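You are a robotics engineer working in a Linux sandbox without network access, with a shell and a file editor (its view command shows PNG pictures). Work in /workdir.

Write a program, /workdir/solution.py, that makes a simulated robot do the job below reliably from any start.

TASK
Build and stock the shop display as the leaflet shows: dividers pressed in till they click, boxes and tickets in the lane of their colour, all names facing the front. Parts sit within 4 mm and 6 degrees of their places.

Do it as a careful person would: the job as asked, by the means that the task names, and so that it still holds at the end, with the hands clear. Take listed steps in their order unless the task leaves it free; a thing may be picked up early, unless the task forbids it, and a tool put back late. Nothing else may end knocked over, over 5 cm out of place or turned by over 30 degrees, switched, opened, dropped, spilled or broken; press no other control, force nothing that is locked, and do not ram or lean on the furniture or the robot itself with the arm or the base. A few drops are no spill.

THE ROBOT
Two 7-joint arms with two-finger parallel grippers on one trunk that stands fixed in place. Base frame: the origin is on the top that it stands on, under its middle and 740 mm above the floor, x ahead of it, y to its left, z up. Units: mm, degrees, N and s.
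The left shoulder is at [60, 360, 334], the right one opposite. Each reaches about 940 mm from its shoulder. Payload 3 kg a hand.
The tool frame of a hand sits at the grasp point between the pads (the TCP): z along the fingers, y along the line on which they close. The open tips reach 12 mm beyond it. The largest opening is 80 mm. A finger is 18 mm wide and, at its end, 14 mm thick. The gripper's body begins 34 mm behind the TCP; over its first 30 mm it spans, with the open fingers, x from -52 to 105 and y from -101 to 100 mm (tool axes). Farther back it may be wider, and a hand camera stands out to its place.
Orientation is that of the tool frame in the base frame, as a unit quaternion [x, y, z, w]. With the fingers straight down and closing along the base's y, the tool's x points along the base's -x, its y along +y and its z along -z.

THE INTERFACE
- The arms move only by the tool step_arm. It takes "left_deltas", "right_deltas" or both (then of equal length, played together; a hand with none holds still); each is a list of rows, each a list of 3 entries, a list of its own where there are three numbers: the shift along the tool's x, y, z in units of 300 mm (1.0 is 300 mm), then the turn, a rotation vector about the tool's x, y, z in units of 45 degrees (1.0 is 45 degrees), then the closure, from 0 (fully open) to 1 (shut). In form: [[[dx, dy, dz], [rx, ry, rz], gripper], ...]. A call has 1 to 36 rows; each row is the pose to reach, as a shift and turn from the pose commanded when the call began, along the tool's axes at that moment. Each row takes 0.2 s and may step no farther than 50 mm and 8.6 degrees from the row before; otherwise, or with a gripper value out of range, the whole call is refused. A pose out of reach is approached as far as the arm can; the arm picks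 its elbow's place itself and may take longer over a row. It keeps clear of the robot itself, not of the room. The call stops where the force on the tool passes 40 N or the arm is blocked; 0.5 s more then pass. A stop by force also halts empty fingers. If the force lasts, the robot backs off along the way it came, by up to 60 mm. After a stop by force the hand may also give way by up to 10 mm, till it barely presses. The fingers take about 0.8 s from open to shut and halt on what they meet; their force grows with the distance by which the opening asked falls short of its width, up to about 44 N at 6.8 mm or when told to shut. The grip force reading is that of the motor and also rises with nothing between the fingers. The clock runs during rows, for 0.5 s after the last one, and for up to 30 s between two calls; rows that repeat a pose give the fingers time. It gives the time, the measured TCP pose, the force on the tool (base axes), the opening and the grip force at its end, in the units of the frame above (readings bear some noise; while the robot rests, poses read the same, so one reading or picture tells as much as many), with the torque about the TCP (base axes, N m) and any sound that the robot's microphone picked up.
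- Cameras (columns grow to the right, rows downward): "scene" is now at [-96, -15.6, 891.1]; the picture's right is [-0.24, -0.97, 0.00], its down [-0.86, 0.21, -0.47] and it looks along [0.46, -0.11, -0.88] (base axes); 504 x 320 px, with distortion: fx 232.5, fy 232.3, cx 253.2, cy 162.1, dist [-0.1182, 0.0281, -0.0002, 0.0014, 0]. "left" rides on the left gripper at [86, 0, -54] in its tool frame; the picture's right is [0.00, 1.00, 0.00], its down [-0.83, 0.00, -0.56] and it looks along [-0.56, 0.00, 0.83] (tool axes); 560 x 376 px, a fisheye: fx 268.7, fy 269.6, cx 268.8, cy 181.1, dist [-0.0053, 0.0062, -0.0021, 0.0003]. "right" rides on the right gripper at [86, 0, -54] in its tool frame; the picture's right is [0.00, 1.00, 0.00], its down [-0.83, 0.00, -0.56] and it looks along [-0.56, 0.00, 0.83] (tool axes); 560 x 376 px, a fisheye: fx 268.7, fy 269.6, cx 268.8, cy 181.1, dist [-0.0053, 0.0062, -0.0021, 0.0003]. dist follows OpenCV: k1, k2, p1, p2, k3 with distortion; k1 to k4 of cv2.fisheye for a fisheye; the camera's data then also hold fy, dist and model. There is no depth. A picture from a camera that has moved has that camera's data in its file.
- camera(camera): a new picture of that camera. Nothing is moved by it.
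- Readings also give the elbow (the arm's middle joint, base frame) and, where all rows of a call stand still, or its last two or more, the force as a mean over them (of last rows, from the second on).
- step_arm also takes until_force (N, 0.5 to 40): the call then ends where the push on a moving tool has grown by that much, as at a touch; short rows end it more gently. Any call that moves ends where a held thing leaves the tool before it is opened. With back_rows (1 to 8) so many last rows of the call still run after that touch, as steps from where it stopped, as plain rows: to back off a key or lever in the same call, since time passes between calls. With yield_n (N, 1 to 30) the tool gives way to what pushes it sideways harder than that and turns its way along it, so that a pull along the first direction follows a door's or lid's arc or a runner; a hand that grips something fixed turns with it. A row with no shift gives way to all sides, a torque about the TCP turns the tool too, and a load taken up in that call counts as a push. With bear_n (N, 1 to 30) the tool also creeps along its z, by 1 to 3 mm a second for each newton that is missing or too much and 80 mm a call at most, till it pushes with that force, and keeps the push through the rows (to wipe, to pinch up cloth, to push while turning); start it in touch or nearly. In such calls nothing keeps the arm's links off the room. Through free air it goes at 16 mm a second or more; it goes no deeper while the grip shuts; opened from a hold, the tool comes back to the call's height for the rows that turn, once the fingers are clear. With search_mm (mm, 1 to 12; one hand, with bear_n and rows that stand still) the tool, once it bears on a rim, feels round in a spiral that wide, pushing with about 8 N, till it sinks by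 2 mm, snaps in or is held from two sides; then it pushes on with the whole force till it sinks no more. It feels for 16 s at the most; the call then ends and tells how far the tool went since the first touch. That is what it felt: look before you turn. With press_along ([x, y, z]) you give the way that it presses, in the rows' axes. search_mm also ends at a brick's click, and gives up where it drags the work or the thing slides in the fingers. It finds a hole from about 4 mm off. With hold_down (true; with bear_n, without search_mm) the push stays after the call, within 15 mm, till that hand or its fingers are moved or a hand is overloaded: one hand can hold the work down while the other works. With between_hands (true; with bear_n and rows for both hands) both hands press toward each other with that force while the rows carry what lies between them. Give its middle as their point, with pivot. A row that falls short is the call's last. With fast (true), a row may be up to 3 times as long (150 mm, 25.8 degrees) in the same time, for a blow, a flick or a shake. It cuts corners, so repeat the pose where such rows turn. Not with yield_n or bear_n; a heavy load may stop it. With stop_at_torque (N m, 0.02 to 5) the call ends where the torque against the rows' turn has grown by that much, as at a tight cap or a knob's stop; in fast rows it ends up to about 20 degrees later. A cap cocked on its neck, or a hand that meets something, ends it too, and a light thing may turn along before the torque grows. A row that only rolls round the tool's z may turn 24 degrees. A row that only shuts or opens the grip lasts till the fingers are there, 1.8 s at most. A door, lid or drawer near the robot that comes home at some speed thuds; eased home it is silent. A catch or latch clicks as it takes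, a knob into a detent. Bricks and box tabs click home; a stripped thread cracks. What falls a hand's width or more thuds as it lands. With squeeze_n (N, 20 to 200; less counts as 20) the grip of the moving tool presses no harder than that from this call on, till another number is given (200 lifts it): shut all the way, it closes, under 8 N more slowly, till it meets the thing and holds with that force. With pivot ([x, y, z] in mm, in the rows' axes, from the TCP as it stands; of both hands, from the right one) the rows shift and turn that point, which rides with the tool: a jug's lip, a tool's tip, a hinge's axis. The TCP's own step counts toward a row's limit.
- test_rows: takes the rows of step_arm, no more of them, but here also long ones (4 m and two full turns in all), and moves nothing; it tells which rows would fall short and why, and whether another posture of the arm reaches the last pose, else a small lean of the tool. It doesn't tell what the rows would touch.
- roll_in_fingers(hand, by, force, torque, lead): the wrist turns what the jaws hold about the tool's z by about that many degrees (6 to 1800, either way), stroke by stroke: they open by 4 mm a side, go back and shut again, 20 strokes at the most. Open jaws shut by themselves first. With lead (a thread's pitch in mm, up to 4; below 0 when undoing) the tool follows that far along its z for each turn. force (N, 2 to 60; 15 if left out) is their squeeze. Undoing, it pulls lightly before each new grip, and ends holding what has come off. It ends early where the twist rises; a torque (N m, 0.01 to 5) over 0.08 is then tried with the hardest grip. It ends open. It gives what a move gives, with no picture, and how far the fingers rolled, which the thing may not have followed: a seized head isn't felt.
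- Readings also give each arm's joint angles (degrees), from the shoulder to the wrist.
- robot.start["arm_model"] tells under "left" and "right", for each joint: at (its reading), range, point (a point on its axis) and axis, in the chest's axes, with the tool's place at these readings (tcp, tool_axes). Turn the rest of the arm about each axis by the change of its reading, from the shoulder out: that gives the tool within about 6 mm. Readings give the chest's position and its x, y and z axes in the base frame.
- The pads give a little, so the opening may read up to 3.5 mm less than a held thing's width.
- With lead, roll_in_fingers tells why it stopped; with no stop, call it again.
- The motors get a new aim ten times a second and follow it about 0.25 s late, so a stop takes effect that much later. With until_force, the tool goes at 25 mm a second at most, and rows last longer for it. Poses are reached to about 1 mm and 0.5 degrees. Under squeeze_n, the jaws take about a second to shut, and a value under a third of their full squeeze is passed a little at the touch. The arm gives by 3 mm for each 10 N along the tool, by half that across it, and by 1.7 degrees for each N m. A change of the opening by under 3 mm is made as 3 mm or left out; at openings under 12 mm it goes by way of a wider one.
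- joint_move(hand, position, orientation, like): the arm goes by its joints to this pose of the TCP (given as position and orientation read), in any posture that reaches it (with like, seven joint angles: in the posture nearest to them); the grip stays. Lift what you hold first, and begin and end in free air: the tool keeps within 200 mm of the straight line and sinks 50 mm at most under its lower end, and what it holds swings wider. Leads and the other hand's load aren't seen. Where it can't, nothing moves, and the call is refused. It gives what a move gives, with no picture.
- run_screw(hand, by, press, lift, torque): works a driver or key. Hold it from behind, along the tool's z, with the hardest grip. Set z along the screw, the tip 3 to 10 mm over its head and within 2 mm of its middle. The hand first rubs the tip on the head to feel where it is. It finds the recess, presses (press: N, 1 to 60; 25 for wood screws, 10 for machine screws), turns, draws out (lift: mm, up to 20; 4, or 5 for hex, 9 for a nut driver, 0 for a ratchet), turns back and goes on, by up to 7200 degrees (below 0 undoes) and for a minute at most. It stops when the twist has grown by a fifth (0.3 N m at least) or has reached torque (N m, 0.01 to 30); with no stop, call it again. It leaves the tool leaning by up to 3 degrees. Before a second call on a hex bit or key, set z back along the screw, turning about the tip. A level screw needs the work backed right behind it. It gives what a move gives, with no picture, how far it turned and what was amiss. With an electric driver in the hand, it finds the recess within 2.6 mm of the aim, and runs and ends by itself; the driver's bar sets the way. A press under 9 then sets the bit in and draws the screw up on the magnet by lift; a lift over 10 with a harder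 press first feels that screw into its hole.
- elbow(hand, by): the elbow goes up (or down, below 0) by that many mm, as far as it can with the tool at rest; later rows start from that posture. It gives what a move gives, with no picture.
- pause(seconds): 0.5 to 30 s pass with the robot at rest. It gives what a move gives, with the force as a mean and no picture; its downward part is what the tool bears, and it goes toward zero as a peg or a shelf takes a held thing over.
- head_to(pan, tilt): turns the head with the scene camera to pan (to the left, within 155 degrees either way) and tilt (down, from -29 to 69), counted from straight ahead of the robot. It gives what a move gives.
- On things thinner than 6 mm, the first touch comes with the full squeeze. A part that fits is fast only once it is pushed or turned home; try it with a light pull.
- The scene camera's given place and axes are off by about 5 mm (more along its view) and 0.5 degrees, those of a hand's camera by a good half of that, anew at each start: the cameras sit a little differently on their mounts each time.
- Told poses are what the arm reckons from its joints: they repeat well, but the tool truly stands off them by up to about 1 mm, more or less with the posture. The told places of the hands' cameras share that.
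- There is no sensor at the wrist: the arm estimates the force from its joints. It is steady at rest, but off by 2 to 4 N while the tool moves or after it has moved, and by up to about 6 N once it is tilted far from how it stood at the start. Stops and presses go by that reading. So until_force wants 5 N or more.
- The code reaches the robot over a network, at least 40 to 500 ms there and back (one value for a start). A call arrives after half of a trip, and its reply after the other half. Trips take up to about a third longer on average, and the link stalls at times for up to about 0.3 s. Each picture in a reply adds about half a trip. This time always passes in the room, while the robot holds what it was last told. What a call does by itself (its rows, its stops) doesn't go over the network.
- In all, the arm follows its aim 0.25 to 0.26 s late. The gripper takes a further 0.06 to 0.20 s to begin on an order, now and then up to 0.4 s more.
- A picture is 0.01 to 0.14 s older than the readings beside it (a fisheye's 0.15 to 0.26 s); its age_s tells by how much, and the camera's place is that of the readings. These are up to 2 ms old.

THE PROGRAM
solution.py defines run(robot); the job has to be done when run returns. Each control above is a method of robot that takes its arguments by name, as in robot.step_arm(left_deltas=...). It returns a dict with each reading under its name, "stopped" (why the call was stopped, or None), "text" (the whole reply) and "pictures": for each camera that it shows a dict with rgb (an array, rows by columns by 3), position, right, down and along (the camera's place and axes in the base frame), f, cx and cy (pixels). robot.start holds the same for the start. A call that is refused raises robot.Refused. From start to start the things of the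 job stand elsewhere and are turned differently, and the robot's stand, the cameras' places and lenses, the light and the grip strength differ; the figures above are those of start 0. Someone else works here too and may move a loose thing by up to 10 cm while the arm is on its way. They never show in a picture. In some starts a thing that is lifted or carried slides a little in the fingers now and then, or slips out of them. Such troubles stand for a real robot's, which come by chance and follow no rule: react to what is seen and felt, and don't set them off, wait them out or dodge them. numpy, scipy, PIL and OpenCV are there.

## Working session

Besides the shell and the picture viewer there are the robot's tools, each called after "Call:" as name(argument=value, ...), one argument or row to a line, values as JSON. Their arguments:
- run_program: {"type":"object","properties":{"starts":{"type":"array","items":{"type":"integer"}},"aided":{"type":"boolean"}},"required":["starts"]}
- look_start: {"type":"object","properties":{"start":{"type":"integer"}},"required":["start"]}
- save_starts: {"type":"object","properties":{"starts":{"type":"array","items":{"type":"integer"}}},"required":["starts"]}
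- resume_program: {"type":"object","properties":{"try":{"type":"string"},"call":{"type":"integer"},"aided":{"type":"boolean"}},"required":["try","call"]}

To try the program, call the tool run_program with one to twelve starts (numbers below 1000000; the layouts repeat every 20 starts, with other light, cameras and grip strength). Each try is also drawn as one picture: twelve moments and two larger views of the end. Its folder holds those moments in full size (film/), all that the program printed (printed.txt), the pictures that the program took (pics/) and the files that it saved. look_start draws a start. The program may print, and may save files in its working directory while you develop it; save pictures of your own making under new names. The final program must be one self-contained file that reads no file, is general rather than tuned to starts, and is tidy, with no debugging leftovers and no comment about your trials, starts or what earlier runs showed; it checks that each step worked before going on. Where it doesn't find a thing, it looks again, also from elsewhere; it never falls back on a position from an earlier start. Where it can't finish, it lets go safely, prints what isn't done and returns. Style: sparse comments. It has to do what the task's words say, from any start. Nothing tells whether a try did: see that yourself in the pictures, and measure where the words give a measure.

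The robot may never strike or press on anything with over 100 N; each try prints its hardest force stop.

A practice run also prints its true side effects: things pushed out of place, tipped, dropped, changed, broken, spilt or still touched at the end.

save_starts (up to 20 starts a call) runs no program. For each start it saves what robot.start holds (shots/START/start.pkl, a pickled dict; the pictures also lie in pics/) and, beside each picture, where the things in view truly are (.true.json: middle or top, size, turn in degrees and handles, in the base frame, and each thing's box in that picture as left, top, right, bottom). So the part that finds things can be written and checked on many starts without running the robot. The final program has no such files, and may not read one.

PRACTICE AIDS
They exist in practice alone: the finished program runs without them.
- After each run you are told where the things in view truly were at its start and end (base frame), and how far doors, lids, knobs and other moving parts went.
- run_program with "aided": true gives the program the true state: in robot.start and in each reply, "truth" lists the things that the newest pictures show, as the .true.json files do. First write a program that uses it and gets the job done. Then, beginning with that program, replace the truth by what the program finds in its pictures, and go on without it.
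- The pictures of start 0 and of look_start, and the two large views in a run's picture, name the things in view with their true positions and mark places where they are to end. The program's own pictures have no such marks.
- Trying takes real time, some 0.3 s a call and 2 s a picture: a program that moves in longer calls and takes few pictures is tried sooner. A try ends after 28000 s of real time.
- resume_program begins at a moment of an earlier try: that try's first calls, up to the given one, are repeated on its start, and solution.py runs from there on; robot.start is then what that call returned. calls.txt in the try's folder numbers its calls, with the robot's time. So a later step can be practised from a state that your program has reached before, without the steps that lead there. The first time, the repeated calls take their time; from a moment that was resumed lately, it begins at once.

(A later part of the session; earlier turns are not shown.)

```bash
cd /workdir; sed -n 200,403p src/d_plan.py
```

```text
                    T for A, B in pairwise(corners) for T in arm.line(A, B, 70, 30)]]
                if (all(clear([shifted(T, -Z * dip) for T in across], margin, ease) for dip in {0, sag})
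                        and clear([start, across[0]], margin, np.inf) and clear([across[-1], goal], margin, np.inf)):
                    yield across[:1] + across + across[-1:] + [goal, goal]
                    break

    def vantage(self, arm, target, yaw, down, distance):
        """A pose from which the hand's camera sees the target, as near to the wished one as can be."""
        changes = grid([0, 20, -20, 45, -45, 90, -90], [0, 10, -10, 20, -20], [0, 40, 80, -30])
        screens = [t for t in self.things if t.kind == 'panel' and t.distance(target) > 10]
        for turn, dip, back in sorted(changes, key=lambda c: np.abs(c) @ (1, 1.5, 0.5)):
            T = aimed(target, yaw + turn, down + dip, distance + back)
            sight = np.linspace(target, (T @ MOUNT)[:3, 3], 60)
            if (arm.reaches(T) and arm.stretch(T) > 228 and self.room(hand(80), T) > 15
                    and (distance > 200 or all(t.distance(sight).min() > 3 for t in screens))):
                return T
        return None

    def spots(self, thing, near, margins):
        """Bare places on the board for a thing to stand in, with each margin in turn, nearest first."""
        taken = self.cells[self.bare < 0.5]
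        places = [pose((x, y, 0), rot(Z * yaw))
                  for x, y, yaw in grid(range(-100, 101, 25), range(-330, 331, 30), range(0, 360, 30))]
        places.sort(key=lambda T: np.linalg.norm(carry(self.base.pose, T[:3, 3]) - near))
        for margin, T in product(margins, places):
            if not (np.abs(carry(inv(T), taken)[:, :2]) < thing.shape.hi[:2] + margin).all(1).any():
                T = self.base.pose @ T
                if all(self.room(thing.shape, shifted(T, Z * z), [thing]) > 8 for z in (10, 45, 80, 115)):
                    yield T

    def stands(self, thing):
        """Where the thing can stand upright to be taken anew, nearest first."""
        if thing.kind in ('box', 'rail'):
            return self.spots(thing, thing.middle, [12])
        free = [h.pose for h in self.holders if h.kind == thing.kind + ' holder'
                and all(np.linalg.norm((t.pose - h.pose)[:3, 3]) > 15 for t in self.others(thing))]
        return [T @ pose(R=rot(Z * yaw)) for T in sorted(free, key=lambda T: np.linalg.norm(T[:3, 3] - thing.middle))
                for yaw in (0, 180)]


class Planner:
    """A plan is a list of moves. Between two of them the thing changes hands, or stands somewhere for a new grip."""

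    def __init__(self, bench, arms):
        self.bench, self.arms = bench, arms
        self.doubts, self.swept = Counter(), []

    def effort(self, arm, grip, T):
        return grip.cost / 2 + self.doubts[arm, grip] + arm.strain(T @ grip.pose)

    def takes(self, arm, thing, grip, start, rough):
        """The move with which the arm can take the thing from the start, if it can."""
        slant = np.degrees(np.arcsin(np.clip((start @ grip.pose)[2, 1], -1, 1)))
        for askew in [0] + [a for a in ASKEW if rough and grip.width < 5 and a < abs(slant) < a + 35]:
            move = Move(arm, thing, grip, 0, 0, start, askew=askew * np.sign(slant))
            tool, width = move.taking(start), grip.width + askew // 2
            if abs(tool[2, 1]) < 0.75 and arm.reaches(tool) and arm.reaches(arm.outward(raised(tool, 50))):
                room, opening = max((min(self.bench.hand_room(thing, tool, width + 2 * gap), gap - 2), width + 2 * gap)
                                    for gap in (10, 5))
                if room > 1.5 and (not (askew or grip.sink) or straddles(move, opening)):
                    cost = self.effort(arm, grip, start) - 0.5 * room + 3 * abs(tool[2, 1]) + askew / 10
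                    return replace(move, opening=opening, cost=cost)
        return None

    def leaves(self, arm, thing, grip, goal, final):
        """The move with which the arm can leave the thing at the goal, if it can."""
        target = shifted(goal, Z * grip.drop * final)
        tool = target @ grip.pose
        blind = thing.kind == 'ticket' and thing.plain < 0.25 and grip.pose[0, 0] > 0
        fitting = (grip.cost < ROUGH and not blind if final else not grip.sink) and self.doubts[arm, grip] < 2
        if fitting and arm.reaches(tool) and arm.reaches(raised(tool, HOVER[thing.kind])):
            room = self.bench.hand_room(thing, tool, grip.width + 10)
            if room > (0.8 if final else 3):
                cost = self.effort(arm, grip, goal) - 0.4 * min(room, 5)
                return Move(arm, thing, grip, grip.width + 16, cost, target=target, final=final)
        return None

    def beginnings(self, thing, start, rough):
        moves = (self.takes(arm, thing, grip, start, rough) for arm in self.arms for grip in GRIPS[thing.kind]
                 if (rough or grip.cost < ROUGH) and self.doubts[arm, grip] < 2)
        return list(filter(None, moves))

    def endings(self, thing, goal, final):
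        moves = (self.leaves(arm, thing, grip, goal, final) for arm in self.arms for grip in GRIPS[thing.kind])
        return list(filter(None, moves))

    def direct(self, beginnings, goal, final):
        """Plans in which one hand carries the thing to the goal, best first."""
        pairs = ((a, self.leaves(a.arm, a.thing, a.grip, goal, final)) for a in beginnings)
        moves = [replace(a, target=b.target, final=final, cost=a.cost + b.cost) for a, b in pairs if b]
        return ([move] for move in sorted(moves, key=lambda move: move.cost))

    def passing(self, beginnings, goal, final):
        """Plans in which one hand takes the thing and gives it to the other, best first."""
        endings = self.endings(beginnings[0].thing, goal, final) if beginnings else []
        for a, b in sorted(product(beginnings, endings), key=lambda pair: pair[0].cost + pair[1].cost):
            if a.arm is not b.arm and can_share(a.grip, b.grip):
                for T in islice(self.meetings(a, b), 2):
                    yield [replace(a, target=T, handed=True), replace(b, start=T)]

    def relaying(self, beginnings, goal, final):
        """Plans in which the thing goes to the other hand and back."""
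        for a in sorted(beginnings, key=lambda move: move.cost)[:6]:
            other = next(arm for arm in self.arms if arm is not a.arm)
            spans = (Move(other, a.thing, grip, grip.width + 16, self.doubts[other, grip] + grip.cost / 2)
                     for grip in GRIPS[a.thing.kind] if not grip.sink and can_share(a.grip, grip, 5))
            spans = [replace(b, start=T) for b in islice(spans, 24) for T in islice(self.meetings(a, b), 1)]
            for b, c in islice(self.passing(spans, goal, final), 4):
                yield [replace(a, target=b.start, handed=True), b, c]

    def meetings(self, giving, taking):
        """Poses in the air in which both hands can hold the thing, each leaning to its own side."""
        thing, holds = giving.thing, {move.arm: move.grip for move in (giving, taking)}
        left, right = (holds[arm].pose for arm in self.arms)
        up, across = -unit(left[:3, 2] + right[:3, 2]), unit(right[:3, 2] - left[:3, 2])
        turned = pose(R=np.array([np.cross(across, up), across, up])) @ pose(-(left + right)[:3, 3] / 2)
        middle = self.bench.base.middle[1]
        sides = sorted((190, 0, -190), key=lambda y: abs(middle + y - thing.middle[1]))
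        for z, y, yaw in grid([130, 180, 230, 280], sides, [0, 30, -30]):
            T = pose((390, middle + y, z), rot(Z * yaw)) @ turned
            tools = [(arm, backed(T @ grip.pose, back)) for arm, grip in holds.items() for back in (0, 70)]
            if (all(arm.reaches(tool) and arm.roll(tool) < 130 for arm, tool in tools)
                    and all(self.bench.room(hand(64), tool, [thing]) > 20 for _, tool in tools)
                    and self.bench.room(thing.shape, T, [thing]) > 20):
                yield T

    def routes(self, thing, start, goal, way, stops):
        """Plans that begin in that way and stand the thing down so many times before the goal."""
        beginnings = self.beginnings(thing, start, stops > 0 or way != self.direct)
        if not stops:
            yield from way(beginnings, goal, True)
            return
        for stand in islice(self.bench.stands(thing), 60 if beginnings else 0):
            firsts = list(islice(way(beginnings, stand, False), 2))
            for rest in islice(self.routes(thing, stand, goal, self.direct, stops - 1), 2 if firsts else 0):
                yield from (first + rest for first in firsts)

    def by_sliding(self, thing, *route):
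        """Slides of the panel along its holder that make room for such a route, best first."""
        moves = []
        for panel in [t for t in self.bench.loose('panel', 'panel') if t.upright and t.distance(thing.middle) < 190]:
            start, beginnings = panel.pose, self.beginnings(panel, panel.pose, False)
            holder = next((h.pose for h in self.bench.holders if h.kind == 'panel holder'), start)
            for shift in (0, 50, -50, 75, -75, 100, -100, 115, 130):
                target = shifted(start, holder[:3, 1] * (shift - (start - holder)[:3, 3] @ holder[:3, 1]))
                if np.linalg.norm(target - start) < 20 or self.bench.room(PANEL, shifted(target, Z * 20), [panel]) < 3:
                    continue
                panel.pose = target
                after = next(self.routes(thing, thing.pose, *route), None)
                panel.pose = start
                for move, in islice(self.direct(beginnings, target, False), 2 if after else 0):
                    moves.append(replace(move, cost=sum(m.cost for m in after) + abs(shift) / 200))
        return ([move] for move in sorted(moves, key=lambda move: move.cost))

    def prospect(self, thing, T, goal):
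        """How well the thing could be taken on from lying at T; 1 or more if there is a plan."""
        beginnings = self.beginnings(thing, T, True)
        return min(len(beginnings) / 8, 0.9) + any(self.passing(beginnings, goal, True))

    def by_sweeping(self, thing, goal):
        """Pushes with the shut fingertips that leave the thing lying where it can be taken better, best first."""
        options = []
        for bearing, length in grid(range(0, 360, 20), (20, 45, 75, 105)):
            way = rot(Z * bearing) @ X * length
            rub = max(2 - self.bench.room(thing.shape, shifted(thing.pose, way * t + 3 * Z), [thing])
                      for t in np.linspace(0.15, 1, 8))
            if rub < 4.5:
                after = laid_flat(thing.at(shifted(thing.pose, way)), True).pose
                tried = sum(np.linalg.norm(place - thing.middle) < 10 and angle(old, way) < 45 for place, old in self.swept)
                cost = length / 300 + max(rub, 0) / 4 + 2 * tried - self.prospect(thing, after, goal)
                options.append((cost, bearing, way))
        for _, bearing, way in sorted(options, key=lambda option: option[0]):
            yield from islice(self.pushes(thing, bearing, way), 2)

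    def pushes(self, thing, bearing, way):
        """The moves with which shut fingertips can push the thing along that way."""
        (low, high), shut = thing.heights, hand(0)
        for level, tilt, turn, arm in product((1, 8, 16), (0, 25, -25), (0, 180, 90, 270, 45, 135, 225, 315), self.arms):
            R = hand_turn(bearing + turn, tilt)
            middle = pose(np.r_[thing.middle[:2], low + level] - fingertip(R, -Z), R)
            if low + level < high - 1.5 and arm.reaches(middle):
                behind = (shifted(middle, -back * unit(way)) for back in np.arange(thing.shape.radius + 25, 0, -2))
                touch = next((T for T in behind if shut.distance(carry(inv(T) @ thing.pose, thing.shape.at)).min() < 1), None)
                tools = [] if touch is None else [shifted(touch, t * way - 6 * unit(way) * (t == 0)) for t in np.linspace(0, 1, 6)]
                if tools and all(arm.reaches(T) and self.bench.hand_room(thing, T, 0) > 1.5 for T in tools):
                    point, closing, approach = (inv(thing.pose) @ tools[0])[:3, [3, 1, 2]].T
                    yield [Move(arm, thing, Grip(point, closing, approach, 0, 0), 0, 0, thing.pose,
                                shifted(thing.pose, way + 6 * unit(way)))]

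    def plans(self, things, goal):
        """Ways to bring one of the things to the goal, the simplest first.

        A fallen divider comes before the others, since each one in the base leaves less room for the hand.
        """
        kind = things[0].kind
        fallen = [thing for thing in things if not thing.upright]
        ways = [*product((self.direct, self.passing), range(3 if kind == 'ticket' else 2)), (self.relaying, 0)]
        for group, (way, stops) in product((fallen * (kind == 'divider'), things), ways):
            for thing in group:
                yield from islice(self.routes(thing, thing.pose, goal, way, stops), 16)
            if kind != 'panel' and group is things:
                yield from self.by_sliding(things[0], goal, way, stops)
        for thing in fallen:
            yield from islice(self.by_sweeping(thing, goal), 30)
```

```bash
cd /workdir; sed -n 1,330p src/e_job.py
```

```text
# ---------------------------------------------------------------- the job

# The leaflet's stages. Each step is a kind of part, its colour, and its place on the base.
STAGES = [[('divider', 'divider', (0, y, 9)) for y in SLOTS],
          [('rail', 'rail', (-42, 0, 9))],
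          [('box', c, (-23, y, 21)) for c, y in reversed(LANES.items())],
          [('box', c, (20.3, y, 44.5)) for c, y in reversed(LANES.items())],
          [('panel', 'panel', (42, 0, 9))],
          [('ticket', c, (-45.7, LANES[c], 13)) for c in ('orange', 'teal', 'purple')]]
# Where to look for the kit, from the base: target, heading, pitch and distance of the camera.
SURVEY = {'left': [((20, 240), -130, 55, 290), ((20, 260), -200, 60, 280), ((10, 300), 0, 80, 260),
                   ((10, 190), 20, 70, 260)],
          'right': [((-40, -200), 0, 85, 290), ((0, -320), 0, 75, 300), ((60, -270), 120, 65, 330),
                    ((70, -200), 0, 90, 290)]}
SEARCH = [(-50, 230), (60, 250), (-40, 40), (80, 0), (0, -220), (-180, 120), (0, 380)]
# Parts are aimed toward a chamfer or wall to slide on; a divider lands front first, so its catch takes the push.
BIAS = {'rail': pose(0.7 * X), 'panel': pose(-0.7 * X), 'ticket': pose(1.6 * X, rot(-5.5 * Y)), 'box': np.eye(4),
        'divider': pose(R=rot(-0.9 * Y))}
SIDEWAYS = [(0, 0), (0, 0.9), (0, -0.9), (0, 1.8), (0, -1.8), (1, 0.4), (1, -0.4), (-1, 0.4), (-1, -0.4),
            (0, 2.7), (0, -2.7), (1, 1.3), (1, -1.3), (-1, 1.3), (-1, -1.3)]
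NUDGES = {'rail': SIDEWAYS, 'panel': SIDEWAYS[:1] + SIDEWAYS, 'divider': SIDEWAYS[:9],
          'box': [(0, 0), (0, 0), (0, 2), (0, -2)],
          'ticket': [(0, 0), (0.8, 0), (-0.8, 0), (0, 1.5), (0, -1.5), (1.6, 0), (-1.6, 0)]}
STAND_NUDGES = {'ticket': [(x, 0) for x in (0, 1.2, -1.2, 2.4, -2.4, 3.6, -3.6)], 'divider': [(0, 0), (0, 1.5), (0, -1.5)],
                'panel': [(0, 0), (0, 0), (1.5, 0), (-1.5, 0)], 'box': [(0, 0)], 'rail': [(0, 0)]}
SQUEEZE = {'box': 20, 'ticket': 20}
# A part that stops less than this above its seat is in: on a stand, and in the display.
SHORT = {'divider': (9, 4.5), 'rail': (25, 9), 'panel': (9, 8), 'box': (25, 21), 'ticket': (7, 2.5)}
LEVER = 40
LONG, DEEP = ('rail', 'panel'), ('divider', 'box', 'panel')


class Job:
    def __init__(self, robot):
        self.robot = robot
        self.left, self.right = self.arms = [Arm(robot, 'left'), Arm(robot, 'right')]
        self.bench = Bench(self.arms)
        self.planner = Planner(self.bench, self.arms)
        self.active, self.done = None, []

    def undone(self):
        return [str(Thing(step[0], None, step[1])) for stage in STAGES for step in stage if step not in self.done]

    # Getting about

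    def follow(self, arm, goal):
        for path in self.bench.paths(arm, arm.aim, goal, max(arm.opening, arm.asked), arm.load, arm.hold):
            if arm.manages(path[1:-3] + [goal]):
                return arm.play(arm.through(path))
        raise Blocked(f'no free way for the {arm.name} hand')

    def swing(self, arm, goal):
        if np.linalg.norm(arm.aim - goal) > 1:
            if arm.aim[2, 3] < 275:
                try:
                    self.follow(arm, arm.above(arm.aim))
                except Blocked:
                    self.follow(arm, arm.outward(at_height(arm.aim, 300)))
            arm.swing(goal)

    def engage(self, arm, goal=None):
        """One arm works at a time. It turns toward a far goal by its joints: straight moves let the elbow sag."""
        if self.active not in (None, arm):
            self.swing(self.active, self.active.home)
        self.active = arm
        if goal is not None and not arm.load:
            turn = arm.bearing(arm.above(goal)) - arm.bearing(arm.above(arm.aim))
            if arm.sag > 25 or abs(turn) > 30 or arm.bearing(arm.aim) > 120:
                self.swing(arm, arm.above(goal))

    def travel(self, arm, goal):
        self.engage(arm, goal)
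        self.follow(arm, goal)

    def look(self, arm):
        view = arm.look()
        if arm.wood is not None:
            self.bench.note_bare(view)
        return view

    def tour(self, arm, wishes):
        """Takes those of the wished views that the arm can get to."""
        views = []
        for wish in wishes:
            goal = self.bench.vantage(arm, *wish)
            if goal is not None:
                with suppress(Blocked):
                    self.travel(arm, goal)
                    views.append(self.look(arm))
        return views

    # Finding things

    def find_base(self):
        for arm in self.arms:
            arm.move(at_height(arm.aim, 320))
            arm.swing(arm.aloft(20 * arm.side))
        for pan, tilt in ((None, None), (0, 62), (25, 55), (-25, 55)):
            if pan is not None:
                self.robot.head_to(pan=pan, tilt=tilt)
            T = spot_base(View(self.robot.camera(camera='scene')['pictures']['scene']))
            if T is not None:
                return self.bench.lay_out(T)
        raise Trouble('the base is not in sight')

    def calibrate(self, arm):
        """Finds the base and the error of the camera's mount together, from three sides."""
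        bench = self.bench
        for turn in (0, 20, -20):
            target = bench.base.pose[:3, 3] + 25 * Z
            views = self.tour(arm, [(target, turn - arm.side * yaw, down, 200)
                                    for yaw, down in ((0, 85), (90, 55), (180, 65))])
            arm.mount_error = np.eye(4)
            base = fit(bench.base, views[:1], [], [9, 9, 0.01, 0.01, 0.01, 4], 3)
            for searches in (2, 0):
                base = fit(base, views, [], [3, 3, 0.5, 0.1, 0.1, 0.7], searches, arm)
            note('calibrate', arm.name, base.pose[:3, 3], base.quality, arm.mount_error[:3, 3])
            if len(views) == 3 and base.quality > 0.6:
                arm.base = base.pose
                bench.lay_out(base.pose)
                ring = carry(base.pose, grid(np.arange(-90, 91, 10), [-125, -115, 115, 125], [0]))
                arm.wood = np.median(np.concatenate(
                    [sample(v.hue, v.project(ring[v.shows(ring, [base])])) for v in views]), 0)[:2]
                for view in views:
                    bench.note_bare(view)
                return views
        raise Trouble('the base cannot be made out')

    def take_stock(self, views, lo, hi, kinds=GRIPS):
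        """Checks the known parts against the views, and looks between lo and hi for those that are missing."""
        bench = self.bench
        for thing in [t for t in bench.things if not t.placed]:
            if ((thing.middle > lo) & (thing.middle < hi))[:2].all() and self.is_gone(thing, views):
                note('gone', str(thing))
                bench.things.remove(thing)
        for part in KIT:
            if bench.missing(*part) and part[0] in kinds:
                furniture = bench.fixed + bench.furniture[:1]
                for thing in detect(*part, views, bench.others(), furniture, lo, hi, bench.missing(*part)):
                    thing.handled = part in bench.touched
                    misses = sum(np.linalg.norm(thing.middle - place) < 15 for place in bench.phantoms)
                    if thing.quality > 0.8 or misses < (1 if thing.quality < 0.6 else 3):
                        bench.things.append(thing)
        for thing in bench.things:
            if thing.kind in PRINT and not thing.placed and thing.plain < 0.25:
                thing.plain = read_print(thing, views, bench.others(thing))
            bench.note_holder(thing)
        note('stock', [(str(t), t.middle.round(), round(heading(t.pose)), round(t.quality, 2), round(t.plain, 2)) for t in bench.things if not t.placed and ((t.middle > lo) & (t.middle < hi))[:2].all()])

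    def is_gone(self, thing, views):
        seen = fit(thing, views, self.bench.others(thing), looseness(thing) / 2)
        return seen.seen > 30 and seen.quality < 0.3

    def survey(self, arm, views, kinds):
        centre = self.bench.base.pose
        wishes = [(carry(centre, (*at, 20)), *how) for at, *how in SURVEY[arm.name]]
        views = views + self.tour(arm, wishes)
        corners = carry(centre, grid([-170, 210], [-110 * arm.side, 470 * arm.side], [0]))
        self.take_stock(views, corners.min(0), corners.max(0), kinds)

    def nearer_arm(self, point):
        return self.left if point[1] > self.bench.base.middle[1] + 90 else self.right

    def study(self, thing, arm=None):
        """Close views of a thing's two faces."""
        across = thing.pose[:3, 1 if thing.kind != 'divider' or not thing.upright else 0]
        yaw = np.degrees(np.arctan2(-across[0], across[1]))
        return self.tour(arm or self.nearer_arm(thing.middle),
                         [(thing.middle, yaw + turn, down, 170) for turn, down in ((15, 55), (165, 55), (-60, 70))])

    def find_front(self, thing):
        views, others = self.study(thing), self.bench.others(thing)
        seen = settle(thing, views, others)
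        if thing.handled and seen.quality < 0.8:
            around = self.bench.fixed + self.bench.furniture[:1], thing.middle - 70, thing.middle + 70
            for other in detect(thing.kind, thing.colour, views, others, *around, 1):
                if other.quality > seen.quality + 0.1:
                    seen, thing.plain = other, 0
        if thing.kind in PRINT:
            seen.plain = read_print(seen, views, others)
        note('front', str(thing), thing.plain, seen.plain, seen.quality, rotvec(seen.pose @ inv(thing.pose)), truth(seen))
        if seen.plain < min(thing.plain, 0.25):
            seen = fit(thing, views, others, looseness(thing), 2)
        if seen.quality > 0.4:
            thing.pose, thing.shape, thing.plain = seen.pose, seen.shape, max(seen.plain, thing.plain)
        thing.studied = True

    def look_around(self, point, distance=240):
        """Takes stock near a point, from three sides."""
        arm = self.nearer_arm(point)
        target = np.r_[point[:2], 30]
        middle = arm.split(pose(target, DOWN))
        views = self.tour(arm, [(target, middle[1] - middle[2] + turn, down, distance)
                                for turn, down in ((-110, 65), (0, 75), (110, 65))])
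        if views:
            self.take_stock(views, target - 170, target + 170)
        return views

    def track_base(self, arm):
        """Finds the base again, in case it has been pushed."""
        bench = self.bench
        views = self.tour(arm, [(bench.base.middle, -arm.side * yaw, 60, 200) for yaw in (0, 90, 180)])
        base = fit(bench.base.at(arm.base), views, bench.things, [6, 6, 0.01, 0.01, 0.01, 3], 3)
        note('track', base.pose[:3, 3] - arm.base[:3, 3], rotvec(base.pose @ inv(arm.base)), base.quality, base.seen)
        if base.quality > 0.55:
            change = base.pose @ inv(arm.base)
            bench.move_base(change)
            for each in self.arms:
                each.base = change @ each.base

    def get_ready(self):
        self.find_base()
        self.bench.barred = [Thing('unseen', self.bench.base.pose)]
        for arm, kinds in ((self.left, ('box', 'ticket')), (self.right, GRIPS)):
            self.survey(arm, self.calibrate(arm)[:1], kinds)
        self.bench.barred = []
        for part in KIT:
            self.search(*part, 2)

    def search(self, kind, colour, count=None):
        """Looks over the board, place by place, while such a part is missing."""
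        side = 1 if kind in ('box', 'ticket') else -1
        for x, y in SEARCH[:count]:
            if self.bench.missing(kind, colour):
                self.look_around(carry(self.bench.base.pose, (x, side * y, 0)), 220)

    def find(self, kind, colour):
        self.search(kind, colour, 3 if self.bench.loose(kind, colour) else None)
        found = self.bench.loose(kind, colour)
        if not found:
            raise Trouble('it is nowhere to be seen')
        for thing in found:
            if not thing.studied and (thing.plain < 0.25 or thing.handled):
                self.find_front(thing)
        return found

    # Handling

    def workable(self, move):
        """Whether there is a way for the move that the arm can follow."""
        arm, grip = move.arm, move.grip
        start, end = move.taking(move.start), move.target @ grip.pose
        high, lifted = arm.outward(raised(start, 55)), shifted(start, Z * (22 + LEVER * bool(move.askew)))
        self.engage(arm, high)
        if not grip.width:
            return arm.manages([high, start, end])
        if not arm.manages([high, start]):
            return False
        hover = end if move.handed else shifted(end, Z * HOVER[move.thing.kind])
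        paths = self.bench.paths(arm, lifted, hover, grip.width, move.thing, grip.pose)
        return any(arm.manages([high, lifted, *path[1:-3], hover, end, arm.outward(raised(end, 55))])
                   for path in islice(paths, 8))

    def next_plan(self, things, goal):
        things = sorted(things, key=lambda t: (not t.upright, np.linalg.norm(t.middle - goal[:3, 3])))
        for plan in self.planner.plans(things, goal):
            if all(self.workable(move) for move in reversed(plan)):
                return plan[:1 + [move.handed for move in plan].index(False)]
        raise Trouble('no hand can get at it')

    def approach(self, move):
        """Brings the hand over a thing, and checks that it and its neighbours are where they were."""
        arm, thing, bench = move.arm, move.thing, self.bench
        arm.asked = move.opening
        for _ in range(3):
            tool = move.taking(thing.pose)
            depth = max(thing.heights[1] - tool[2, 3], 0)
            self.travel(arm, arm.outward(raised(tool, depth + 38)))
            views = [self.look(arm)]
            seen = fit(thing, views, bench.others(thing), looseness(thing) / 2)
            note('pick', str(thing), arm.name, move.grip.pose[:3, 3], move.askew, rotvec(tool @ inv(pose(R=DOWN))).round(), 'moved', seen.middle - thing.middle, rotvec(seen.pose @ inv(thing.pose)), round(seen.quality, 2), round(seen.seen), truth(seen))
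            if seen.quality < 0.45:
                seen = fit(thing, views + self.study(thing, arm), bench.others(thing), looseness(thing), 2)
                if seen.quality < 0.45:
                    bench.things.remove(thing)
                    raise Trouble(f'the {thing} is not where it was')
                self.travel(arm, arm.outward(raised(move.taking(seen.pose), depth + 38)))
            shift = np.linalg.norm(seen.middle - thing.middle)
            thing.pose = seen.pose
            bench.note_holder(thing)
            if shift < 4:
                break
        for other in bench.others(thing, bench.base):
            if not other.placed and other.distance(thing.middle) < 150 and self.is_gone(other, views):
                over = arm.aim
                if self.is_gone(other, self.study(other, arm)):
                    bench.things.remove(other)
                    raise Trouble(f'the {other} is not where it was')
                self.travel(arm, over)
        arm.move(raised(move.taking(thing.pose), depth + 18))

    def sweep(self, move):
        arm, thing = move.arm, move.thing
        way, tool = (move.target - move.start)[:3, 3], move.taking(thing.pose)
        self.planner.swept.append((thing.middle, way))
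        thing.handled = True
        self.bench.touched.add((thing.kind, thing.colour))
        for goal in (tool, tool, shifted(tool, way), shifted(tool, way)):
            if arm.tool[2, 3] < tool[2, 3] + 2 or goal is tool:
                arm.move(goal, step=3, until_force=8, touching=True)
            note('sweep', str(thing), way, arm.tool[:3, 3], arm.force, truth(thing))
        back = shifted(arm.aim, -3 * unit(way))
        thing.pose = laid_flat(thing.at(shifted(thing.pose, (back - tool)[:3, 3] * (1, 1, 0))), True).pose
        arm.move(back, arm.outward(raised(back, 60)), step=15, touching=True)
        self.look_around(thing.middle, 190)

    def grasp(self, move):
        arm, thing, grip = move.arm, move.thing, move.grip
        tool = backed(move.taking(thing.pose), -grip.sink)
        for _ in range(2):
            arm.move(tool, until_force=9, touching=True)
            if np.linalg.norm((arm.tool - tool)[:3, 3]) < 2.5:
                break
        else:
            raise Trouble(f'the fingers met something beside the {thing}')
        off = inv(move.taking(thing.pose)) @ arm.tool
        thing.handled = True
        self.bench.touched.add((thing.kind, thing.colour))
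        if move.askew:
            arm.grip(0, squeeze_n=20)
            note('askew', arm.opening, arm.force, truth(thing))
            arm.move(shifted(arm.aim, Z * LEVER), step=5, touching=True)
        arm.grip(0, squeeze_n=SQUEEZE.get(thing.kind, 200))
        note('grasp', str(thing), arm.name, grip.width, arm.opening, arm.force, truth(thing))
        if not max(grip.width - 4.5, 1.5) < arm.opening < grip.width + 3:
            if arm.opening < 1.5:
                self.bench.things.remove(thing)
                self.bench.phantoms.append(thing.middle)
```

```bash
cd /workdir; sed -n 331,640p src/e_job.py; cat src/zz_dev.py
```

```text
            arm.grip(move.opening)
            raise Trouble(f'the fingers missed the {thing}')
        # The pads square the part up and centre it.
        arm.hold = grip.pose @ pose(off[:3, 3] * (1, 0, 1), rot(Y * rotvec(off)[1]))
        arm.load, arm.width, arm.origin, arm.heard = thing, arm.opening, None, ''
        thing.shape, thing.studied = SHAPES[thing.kind], False

    def bring(self, arm, T):
        """Lifts the load and carries it to T."""
        arm.move(shifted(arm.aim, Z * 22), step=10)
        self.travel(arm, T @ arm.hold)
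        if not arm.holds():
            raise Trouble(f'the {arm.load} slipped out')
        arm.load.pose = arm.tool @ inv(arm.hold)

    def hand_over(self, giving, taking):
        giver, taker, thing, bench = giving.arm, taking.arm, giving.thing, self.bench
        self.bring(giver, giving.target)
        bench.barred = [Thing('hand', giver.tool, shape=hand(round(giver.opening)))]
        self.active, taker.asked = taker, taking.opening
        try:
            self.travel(taker, backed(thing.pose @ taking.grip.pose, 55))
            views, others = [self.look(taker)], bench.others(thing) + bench.barred
            seen = fit(thing, views, others, twists_about(thing.shape.middle, np.eye(3), [1.5] * 6))
            note('pass', str(thing), taker.name, taking.grip.pose[:3, 3], seen.middle - thing.middle, rotvec(seen.pose @ inv(thing.pose)), round(seen.quality, 2), round(seen.seen), truth(seen), truth(thing))
            if seen.quality > 0.5:
                thing.pose = seen.pose
                if thing.kind == 'ticket' and thing.plain < 0.25:
                    thing.plain = read_print(seen, views, others)
                    turn = inv(thing.pose) @ seen.pose
                    if not np.allclose(turn, np.eye(4)):
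                        giver.hold, giver.origin = inv(turn) @ giver.hold, None
                        raise Trouble(f'the {thing} is the other way round')
            taker.move(backed(thing.pose @ taking.grip.pose, 35))
            self.grasp(taking)
        finally:
            spare, self.active = (giver, taker) if taker.load else (taker, giver)
            bench.barred, spare.load = [], None
            spare.grip(min(spare.opening + 14, 80))
            away = backed(spare.aim, 70)
            spare.move(away, spare.outward(at_height(away, max(away[2, 3], 280))), step=20, touching=True)
            spare.swing(spare.home)

    def check_hold(self, arm, view, short):
        """Measures how a long load sits in the fingers, and whether one that stopped short had only slid down."""
        if not arm.holds():
            raise Trouble(f'the {arm.load} slipped out')
        load, others = arm.load, self.bench.others(arm.load)
        load.pose = arm.tool @ inv(arm.hold)
        note('held', str(load), truth(load))
        freedom = twists_about(arm.hold[:3, 3], arm.hold[:3, :3], [1.5, 0.3, 1.2, 0.3, 2, 0.3])
        seen = fit(load, [view], others, freedom)
        slid = fit(load.at(shifted(load.pose, -Z * short)), [view], others, freedom)
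        note('hold', str(load), *[((t.middle - load.middle).round(1).tolist(), rotvec(t.pose @ inv(load.pose)).round().tolist(), round(t.quality, 2), round(t.evidence)) for t in (seen, slid)])
        if 0 < short < 26 and load.kind in DEEP and slid.quality > max(seen.quality + 0.15, 0.6):
            load.pose = slid.pose
        elif load.kind in LONG and seen.quality > 0.5 or load.kind == 'box' and short and seen.quality > 0.7:
            load.pose = seen.pose
        arm.hold = inv(load.pose) @ arm.tool

    def sight(self, arm, view, target):
        """The target, corrected by where this view shows the base."""
        bench = self.bench
        base = fit(bench.base.at(arm.base), [view], bench.things, [0.7, 0.7, 0.5, 0.1, 0.1, 0.2], 0)
        note('base', base.pose[:3, 3] - arm.base[:3, 3], rotvec(base.pose), round(base.quality, 2), round(base.seen))
        if base.seen > 120 and base.quality < 0.3:
            raise Misfit('the base has moved')
        return base.pose @ inv(bench.base.pose) @ target

    def put(self, arm, target, final):
        kind = arm.load.kind
        self.bring(arm, shifted(target, Z * HOVER[kind]))
        short, stops, snapping = 0, [], final and kind == 'divider'
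        for nudge in NUDGES[kind] if final else STAND_NUDGES[kind]:
            view = self.look(arm)
            self.check_hold(arm, view, short)
            seat = self.sight(arm, view, target) @ BIAS[kind] if final else target
            short = self.lower(arm, seat @ pose((*nudge, 0)), final)
            clicked = snapping and short < 26 and self.press(arm, 22)
            stops.append(short)
            # In its holder, a divider that has slid down in the fingers stops equally high wherever it is tried.
            level = kind == 'divider' and not final and len(stops) > 2 and np.ptp(stops) < 1.5 and short < 12
            if clicked or level or short < SHORT[kind][final]:
                break
            arm.move(shifted(arm.aim, Z * (target[2, 3] + HOVER[kind] - (arm.aim @ inv(arm.hold))[2, 3])), step=12)
        else:
            raise Misfit(f'the {arm.load} does not go in')
        self.let_go(arm, seat)
        if snapping and not clicked:
            self.press_divider(arm, seat)
        if final and kind == 'ticket':
            self.straighten(arm, seat @ inv(BIAS[kind]))

    def lower(self, arm, seat, final):
        """Feels the load down, and tells how far above its seat it stops."""
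        kind, tool = arm.load.kind, seat @ arm.hold
        hanging = kind == 'ticket' and final
        if hanging:
            ahead = shifted(tool, -4 * seat[:3, 0])
            arm.move(shifted(ahead, Z * HOVER[kind]))
            arm.move(shifted(ahead, Z * 9), until_force=8)
        arm.move(shifted(tool, Z * (9 if hanging else 18 if kind == 'ticket' else HOVER[kind])), touching=hanging)
        for _ in range(4):
            before = arm.tool[2, 3]
            touched = arm.move(shifted(tool, -Z * (0 if hanging else 5)), step=1.2 if kind == 'ticket' else 35,
                               until_force=6 if kind == 'ticket' else 7, touching=True)
            short = arm.tool[2, 3] - tool[2, 3]
            note('lower', kind, touched, round(short, 1), arm.force, arm.heard)
            if short < min(SHORT[kind][final], 6) or before - arm.tool[2, 3] < 3 or 'snap' in arm.heard:
                break
        return short

    def press(self, arm, force):
        """Pushes down harder and harder until something clicks."""
        for _ in range(14):
            if 'snap' in arm.heard or 'click' in arm.heard or arm.force[2] > force:
                break
            arm.move(shifted(arm.aim, -Z * (2 if arm.force[2] < 26 else 1)), touching=True)
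            note('press', arm.tool[2, 3], arm.force, arm.heard)
        return 'snap' in arm.heard or 'click' in arm.heard

    def press_divider(self, arm, seat):
        """Presses on the middle of the divider's top edge with the shut fingertips."""
        R = arm.aim[:3, :3]
        tip = fingertip(R, seat[:3, :3] @ (0.34, 0, -1))
        arm.grip(0)
        for x in (0, -8, 8):
            tool = pose(carry(seat, (x, 0, 55 + 0.34 * x)) - tip, R)
            arm.move(shifted(tool, 25 * Z))
            arm.move(shifted(tool, -3 * Z), until_force=7)
            clicked = self.press(arm, 34)
            arm.move(arm.outward(shifted(tool, 45 * Z)), step=15)
            if clicked:
                return
        raise Trouble('the divider does not click')

    def straighten(self, arm, seat):
        """Tips a ticket that has dropped into its pocket back against the rail, with the shut fingertips."""
        R, back = seat[:3, :3] @ arm.hold[:3, :3], seat[:3, 0]
        tool = pose(carry(seat, (-0.8, 0, 26)) - fingertip(R, back), R)
        ahead = shifted(tool, -9 * back)
        arm.move(shifted(ahead, 25 * Z))
        arm.grip(0)
        arm.move(ahead, step=10)
        arm.move(tool, ahead, shifted(ahead, 40 * Z), step=4, touching=True)

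    def let_go(self, arm, rest=None):
        if arm.force[2] > 4:
            arm.move(shifted(arm.aim, Z * min(arm.force[2] / 3.3 - 0.5, 8)), touching=True)
        arm.load.pose = arm.tool @ inv(arm.hold) if rest is None else rest
        arm.grip(max(arm.width + 10, 14))
        arm.load = None
        arm.move(raised(arm.aim, 25), arm.outward(raised(arm.aim, 55)), step=15, touching=True)

    def slide(self, arm, target):
        """Slides the panel along its holder, upright; where a notch catches, it tries a little to one side."""
        start = arm.load.pose
        way = (target - start)[:3, 3] * (1, 1, 0)
        end, foot = shifted(arm.aim, way), carry(start, 7 * Z)
        origin = twist(np.r_[1.5 * Z, rotvec(pose(R=self.bench.base.pose[:3, :3]) @ inv(start))], foot) @ arm.aim
        for side, yaw in ((0, 0), (2, 0), (-2, 0), (0, 1), (0, -1), (4, 0), (-4, 0), (1.5, 1.5), (-1.5, -1.5), (0, 0)):
            line = shifted(origin, side * start[:3, 0]) @ pose(R=rot(origin[2, :3] * yaw))
            done = (arm.tool - line)[:3, 3] @ unit(way)
            arm.move(shifted(line, unit(way) * max(done - 5, 0)), touching=True)
            if not arm.move(shifted(line, way), until_force=9, touching=True):
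                arm.move(end, touching=True)
                return self.let_go(arm)
            note('slide caught', side, arm.tool[:3, 3])
        self.let_go(arm)
        raise Trouble('the panel does not slide')

    def confirm(self, thing, goal, views):
        """Checks that a part sits at its goal; before saying no, it looks more closely."""
        for closely in (False, True):
            views = views + self.study(thing) if closely else views
            expected = thing.at(goal)
            seen = fit(expected, views, self.bench.others(thing), looseness(expected) / 2, 1 + closely)
            note('confirm', str(thing), seen.middle - expected.middle, rotvec(seen.pose @ inv(goal)), round(seen.quality, 2), round(seen.seen), truth(seen), truth(thing.at(goal)))
            if seen.quality > 0.35 and seen.sits_at(goal, 3 + 0.5 * closely):
                thing.pose = goal
                return
        thing.placed = False
        thing.pose = seen.pose
        if seen.quality < 0.35:
            self.bench.things.remove(thing)
        raise Misfit(f'the {thing} does not sit right')

    def advance(self, plan, kind, goal):
        """Carries out a plan; True if that puts a part in its place."""
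        arm, thing = plan[-1].arm, plan[-1].thing
        self.approach(plan[0])
        if not plan[0].grip.width:
            self.sweep(plan[0])
            return False
        self.grasp(plan[0])
        plan[0].arm.origin = thing.pose if thing.upright or thing.flat else None
        if thing.kind != kind:
            self.slide(arm, plan[0].target)
            return False
        for giving, taking in pairwise(plan):
            self.hand_over(giving, taking)
        self.put(arm, plan[-1].target, plan[-1].final)
        if plan[-1].final:
            self.confirm(thing, goal, [self.look(arm)])
            thing.placed = True
        else:
            thing.handled = False
        return plan[-1].final

    def complete(self, stage):
        """Does the steps of a stage. One that gives trouble waits till the others have made room."""
        failures, tries, doubts = Counter(), Counter(), {step: Counter() for step in stage}
        while steps := [step for step in stage if step not in self.done]:
            step = min(steps, key=lambda s: failures[s] + 2 * all(not t.upright for t in self.bench.loose(*s[:2])))
            kind, colour, place = step
            goal, plan, self.planner.doubts = self.bench.base.pose @ pose(place), [], doubts[step]
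            tries[step] += 1
            if failures[step] >= 7 or tries[step] > 14:
                raise Trouble(f'too many attempts with the {Thing(kind, None, colour)} failed')
            note('STEP', step, tries[step])
            try:
                things = self.find(kind, colour)
                home = next((t for t in things if t.sits_at(goal, 3.5) and kind != 'divider'), None)
                if home:
                    home.placed = True
                else:
                    plan = self.next_plan(things, goal)
                if home or self.advance(plan, kind, goal):
                    self.done.append(step)
            except Trouble as trouble:
                note('TROUBLE', trouble)
                print(f'Trouble with the {Thing(kind, None, colour)}: {trouble}.')
                failures[step] += 1 if plan else 2
                for move in plan:
                    doubts[step][move.arm, move.grip] += 1 if isinstance(trouble, Blocked) else 0.5
                with suppress(Trouble):
                    self.empty_hand()
                if isinstance(trouble, Misfit):
                    with suppress(Trouble):
                        self.track_base(self.active)
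                suspects = [move.thing for move in plan] + self.bench.loose(kind, colour) + [self.bench.base]
                with suppress(Trouble):
                    self.look_around(suspects[0].middle)

    def inspect(self):
        """Looks the display over, and strikes off the steps whose parts have been knocked out of place since."""
        bench, arm = self.bench, self.active
        views = self.tour(arm, [(bench.base.middle + 25 * Z, -arm.side * yaw, 60, 190) for yaw in (0, 90, 180)])
        for step in [step for step in self.done if step[0] in PRINT]:
            goal = bench.base.pose @ pose(step[2])
            thing = min(bench.things, key=lambda t: np.linalg.norm((t.pose - goal)[:3, 3]))
            seen = fit(thing, views, bench.others(thing), looseness(thing) / 2)
            note('inspect', str(thing), seen.middle - thing.middle, rotvec(seen.pose @ inv(goal)), round(seen.quality, 2), round(seen.seen), truth(seen))
            if seen.seen > 30 and not (seen.quality > 0.35 and seen.sits_at(goal, 4)):
                try:
                    self.confirm(thing, goal, views)
                except Misfit as trouble:
                    print(f'On inspection, {trouble}.')
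                    self.done.remove(step)

    def empty_hand(self):
        """Sets down what is still held, back in its place or on a bare spot, and lifts the hand."""
        arm, thing = self.active, self.active.load
        arm.play([arm.aim], touching=True)
        if thing and arm.holds() and arm.origin is not None:
            with suppress(Trouble):
                self.put(arm, arm.origin, False)
        if arm.load and arm.holds():
            self.set_down(arm)
        if arm.load:
            thing.pose, arm.load = arm.tool @ inv(arm.hold), None
            self.bench.things.remove(thing)
        arm.move(arm.outward(raised(arm.aim, 50)), step=15, touching=True)

    def set_down(self, arm):
        thing, bench = arm.load, self.bench
        rest = laid_flat(thing.at(pose(R=DOWN) @ inv(arm.hold) if arm.origin is None else arm.origin))
        stance = shifted(rest.pose, -rest.middle * (1, 1, 0) - Z * rest.heights[0])
        for spot in bench.spots(thing, arm.tool[:3, 3], (35, 12)):
            tool = spot @ stance @ arm.hold
            if arm.reaches(tool) and bench.hand_room(thing, tool, round(arm.width) + 10) > 0:
                with suppress(Trouble):
                    self.bring(arm, shifted(spot @ stance, 40 * Z))
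                break
        if arm.holds():
            arm.move(at_height(arm.aim, 12), until_force=7, touching=True)
            self.let_go(arm)


def run(robot):
    job = Job(robot)
    try:
        job.get_ready()
        for _ in range(3):
            for stage in STAGES:
                job.complete(stage)
            job.inspect()
            if not job.undone():
                break
    except Trouble as trouble:
        print(f'Stopped: {trouble}.')
    print(f'Not done: {", ".join(job.undone())}.' if job.undone() else 'The display is built and stocked.')
    if job.active:
        with suppress(Trouble):
            job.swing(job.active, job.active.home)

# ---- dev hook
import pickle as _pickle, traceback as _tb
np.set_printoptions(precision=2, suppress=True, linewidth=200, legacy='1.25')
_run = run
_spy = None
def note(*a):
    with open('notes.txt', 'a') as f: print(f'[{len(_spy.log) - 1}]', *a, file=f)
def truth(t):
    tr = [x for x in _spy.log[-1][2].get('truth', []) if x['name'].endswith(t.kind)]
    if not tr: return ''
    x = min(tr, key=lambda x: np.linalg.norm(t.middle - x['centre']))
    return f"<err {(t.middle - x['centre']).round(1)} yaw {(heading(t.pose) - x['yaw'] - 90 + 180) % 360 - 180:.0f} tilt {x['tilt']}>"
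class _Spy:
    def __init__(s, r): s._r = r; s.start = r.start; s.Refused = r.Refused; s.log = [('start', {}, r.start)]
    def __getattr__(s, n):
        def f(**k):
            try: out = getattr(s._r, n)(**k)
            except s.Refused as e:
                s.log.append((n, k, {'refused': str(e), 'pictures': {}})); note('REFUSED', n, str(e)[:200]); raise
            keep = {a: b for a, b in out.items() if a != 'pictures'}
            keep['pictures'] = {c: {a: (b if a != 'rgb' else cv2.imencode('.png', b)[1]) for a, b in p.items()} for c, p in out['pictures'].items()}
            s.log.append((n, k, keep))
            if out.get('stopped') and 'as much as was asked' not in out['stopped']: note('STOP', out['stopped'])
            if n == 'test_rows' and 'short' in out['text']: note('TEST', out['text'][:130])
            if 'right_elbow' in out:
                s.last = out
                if out['right_elbow'][1] < -450: note('WIDE', out['right_elbow'], out['right_joint angles'])
            return out
        return f
def run(robot):
    global _spy
    _spy = _Spy(robot)
    try: _run(_spy)
    except SystemExit: pass
    finally: _pickle.dump(_spy.log, open('log.pkl', 'wb'))
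_snaps = []
_RESUME = None
_ARM = ('mount_error', 'wood', 'base', 'aim', 'asked')
def _dump(job):
    b = job.bench; f = lambda t: dict({k: v for k, v in vars(t).items() if k != 'shape'}, framed=t.shape is FRAMED_RAIL)
    return _pickle.dumps(dict(base=f(b.base), things=[f(t) for t in b.things], holders=[f(t) for t in b.holders], fixed=[f(t) for t in b.fixed], furniture=[f(t) for t in b.furniture], bare=b.bare.astype(np.float16), touched=b.touched,
        arms=[{k: getattr(a, k) for k in _ARM} for a in job.arms], active=job.arms.index(job.active), done=job.done))
def _restore(job, s):
    s = _pickle.loads(s); b = job.bench
    def g(d):
        t = Thing(d['kind'], d['pose'], d['colour'], FRAMED_RAIL if d.get('framed') else None); vars(t).update(d); return t
    b.base = g(s['base']); b.bare = s['bare'].astype(float); b.touched = s.get('touched', set())
    for k in ('things', 'holders'): setattr(b, k, [g(d) for d in s[k]])
    b.furniture = [Thing('furniture', b.base.pose), Thing('board', b.base.pose)]
    for a, d in zip(job.arms, s['arms']): d.pop('home', 0); vars(a).update(d)
    job.active = job.arms[s['active']]; job.done = s.get('done', [])
_install, _ready, _next, _play, _bring = Job.complete, Job.get_ready, Job.next_plan, Arm.play, Job.bring
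_DROPS = globals().get('_DROPS', {})
_drop = dict(left=None, n=0, rng=None, picks=None)
def _inst(job, stage):
    k = STAGES.index(stage)
    if _RESUME and k > _RESUME[2] or k > globals().get('_LAST', 99): raise SystemExit
    try: _install(job, stage)
    except Trouble as t: note('GAVE UP', k, t); raise
def _snap(job, tag):
    _snaps.append((tag, len(_spy.log) - 1 + (_RESUME[3] if _RESUME else 0), _dump(job))); _pickle.dump(_snaps, open('snaps.pkl', 'wb'))
_find, _around = Job.find, Job.look_around
def _fnd(job, *a):
    _snap(job, len(_spy.log) - 1); return _find(job, *a)
def _arnd(job, point, *a):
    _snap(job, ('around', len(_spy.log) - 1, point)); return _around(job, point, *a)
def _nxt(job, things, goal):
    t0 = __import__('time').time(); plan = _next(job, things, goal)
    note('plan', [(str(m.thing), m.arm.name, m.grip.pose[:3, 3].round().tolist(), m.grip.width, m.target[:3, 3].round().tolist()) for m in plan], round(__import__('time').time() - t0))
    return plan
def _rdy(job):
    if _RESUME:
        _restore(job, __import__('zlib').decompress(__import__('base64').b64decode(_RESUME[1])))
        if _RESUME[4] is not None: job.look_around(np.array(_RESUME[4]))
    else: _ready(job)
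def _brng(job, arm, T):
    if _drop['rng'] is None:
        _drop['rng'] = rng = np.random.default_rng(int(100 * sum(_spy.start['left_position']) + _spy.start['time']))
        _drop['picks'] = {k: rng.choice(n[0], n[1], replace=False) if isinstance(n, tuple) else rng.integers(n, size=1) for k, n in _DROPS.items()}
    k = arm.load.kind
    if k in _drop['picks']:
        if 0 in _drop['picks'][k]: _drop['left'] = _drop['rng'].uniform(*globals().get('_SPAN', (50, 260)))
        _drop['picks'][k] -= 1
    try: _bring(job, arm, T)
    finally: _drop['left'] = None
def _ply(arm, path, **o):
    if _drop['left'] is not None and arm.load:
        p = arm.aim[:3, 3]
        for i, T in enumerate(path):
            _drop['left'] -= np.linalg.norm(T[:3, 3] - p); p = T[:3, 3]
            if _drop['left'] < 0:
                _drop['left'] = None; _play(arm, path[:i + 1], touching=True); a = arm.asked
                arm.asked = arm.width + 12; _play(arm, [arm.aim] * 4, touching=True); arm.asked = a; _play(arm, [arm.aim] * 2, touching=True)
                note('DROPPED', str(arm.load), arm.tool[:3, 3]); raise Trouble('the held thing left the tool')
    return _play(arm, path, **o)
Job.complete, Job.get_ready, Job.find, Job.look_around, Job.next_plan, Job.bring, Arm.play = _inst, _rdy, _fnd, _arnd, _nxt, _brng, _ply
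```

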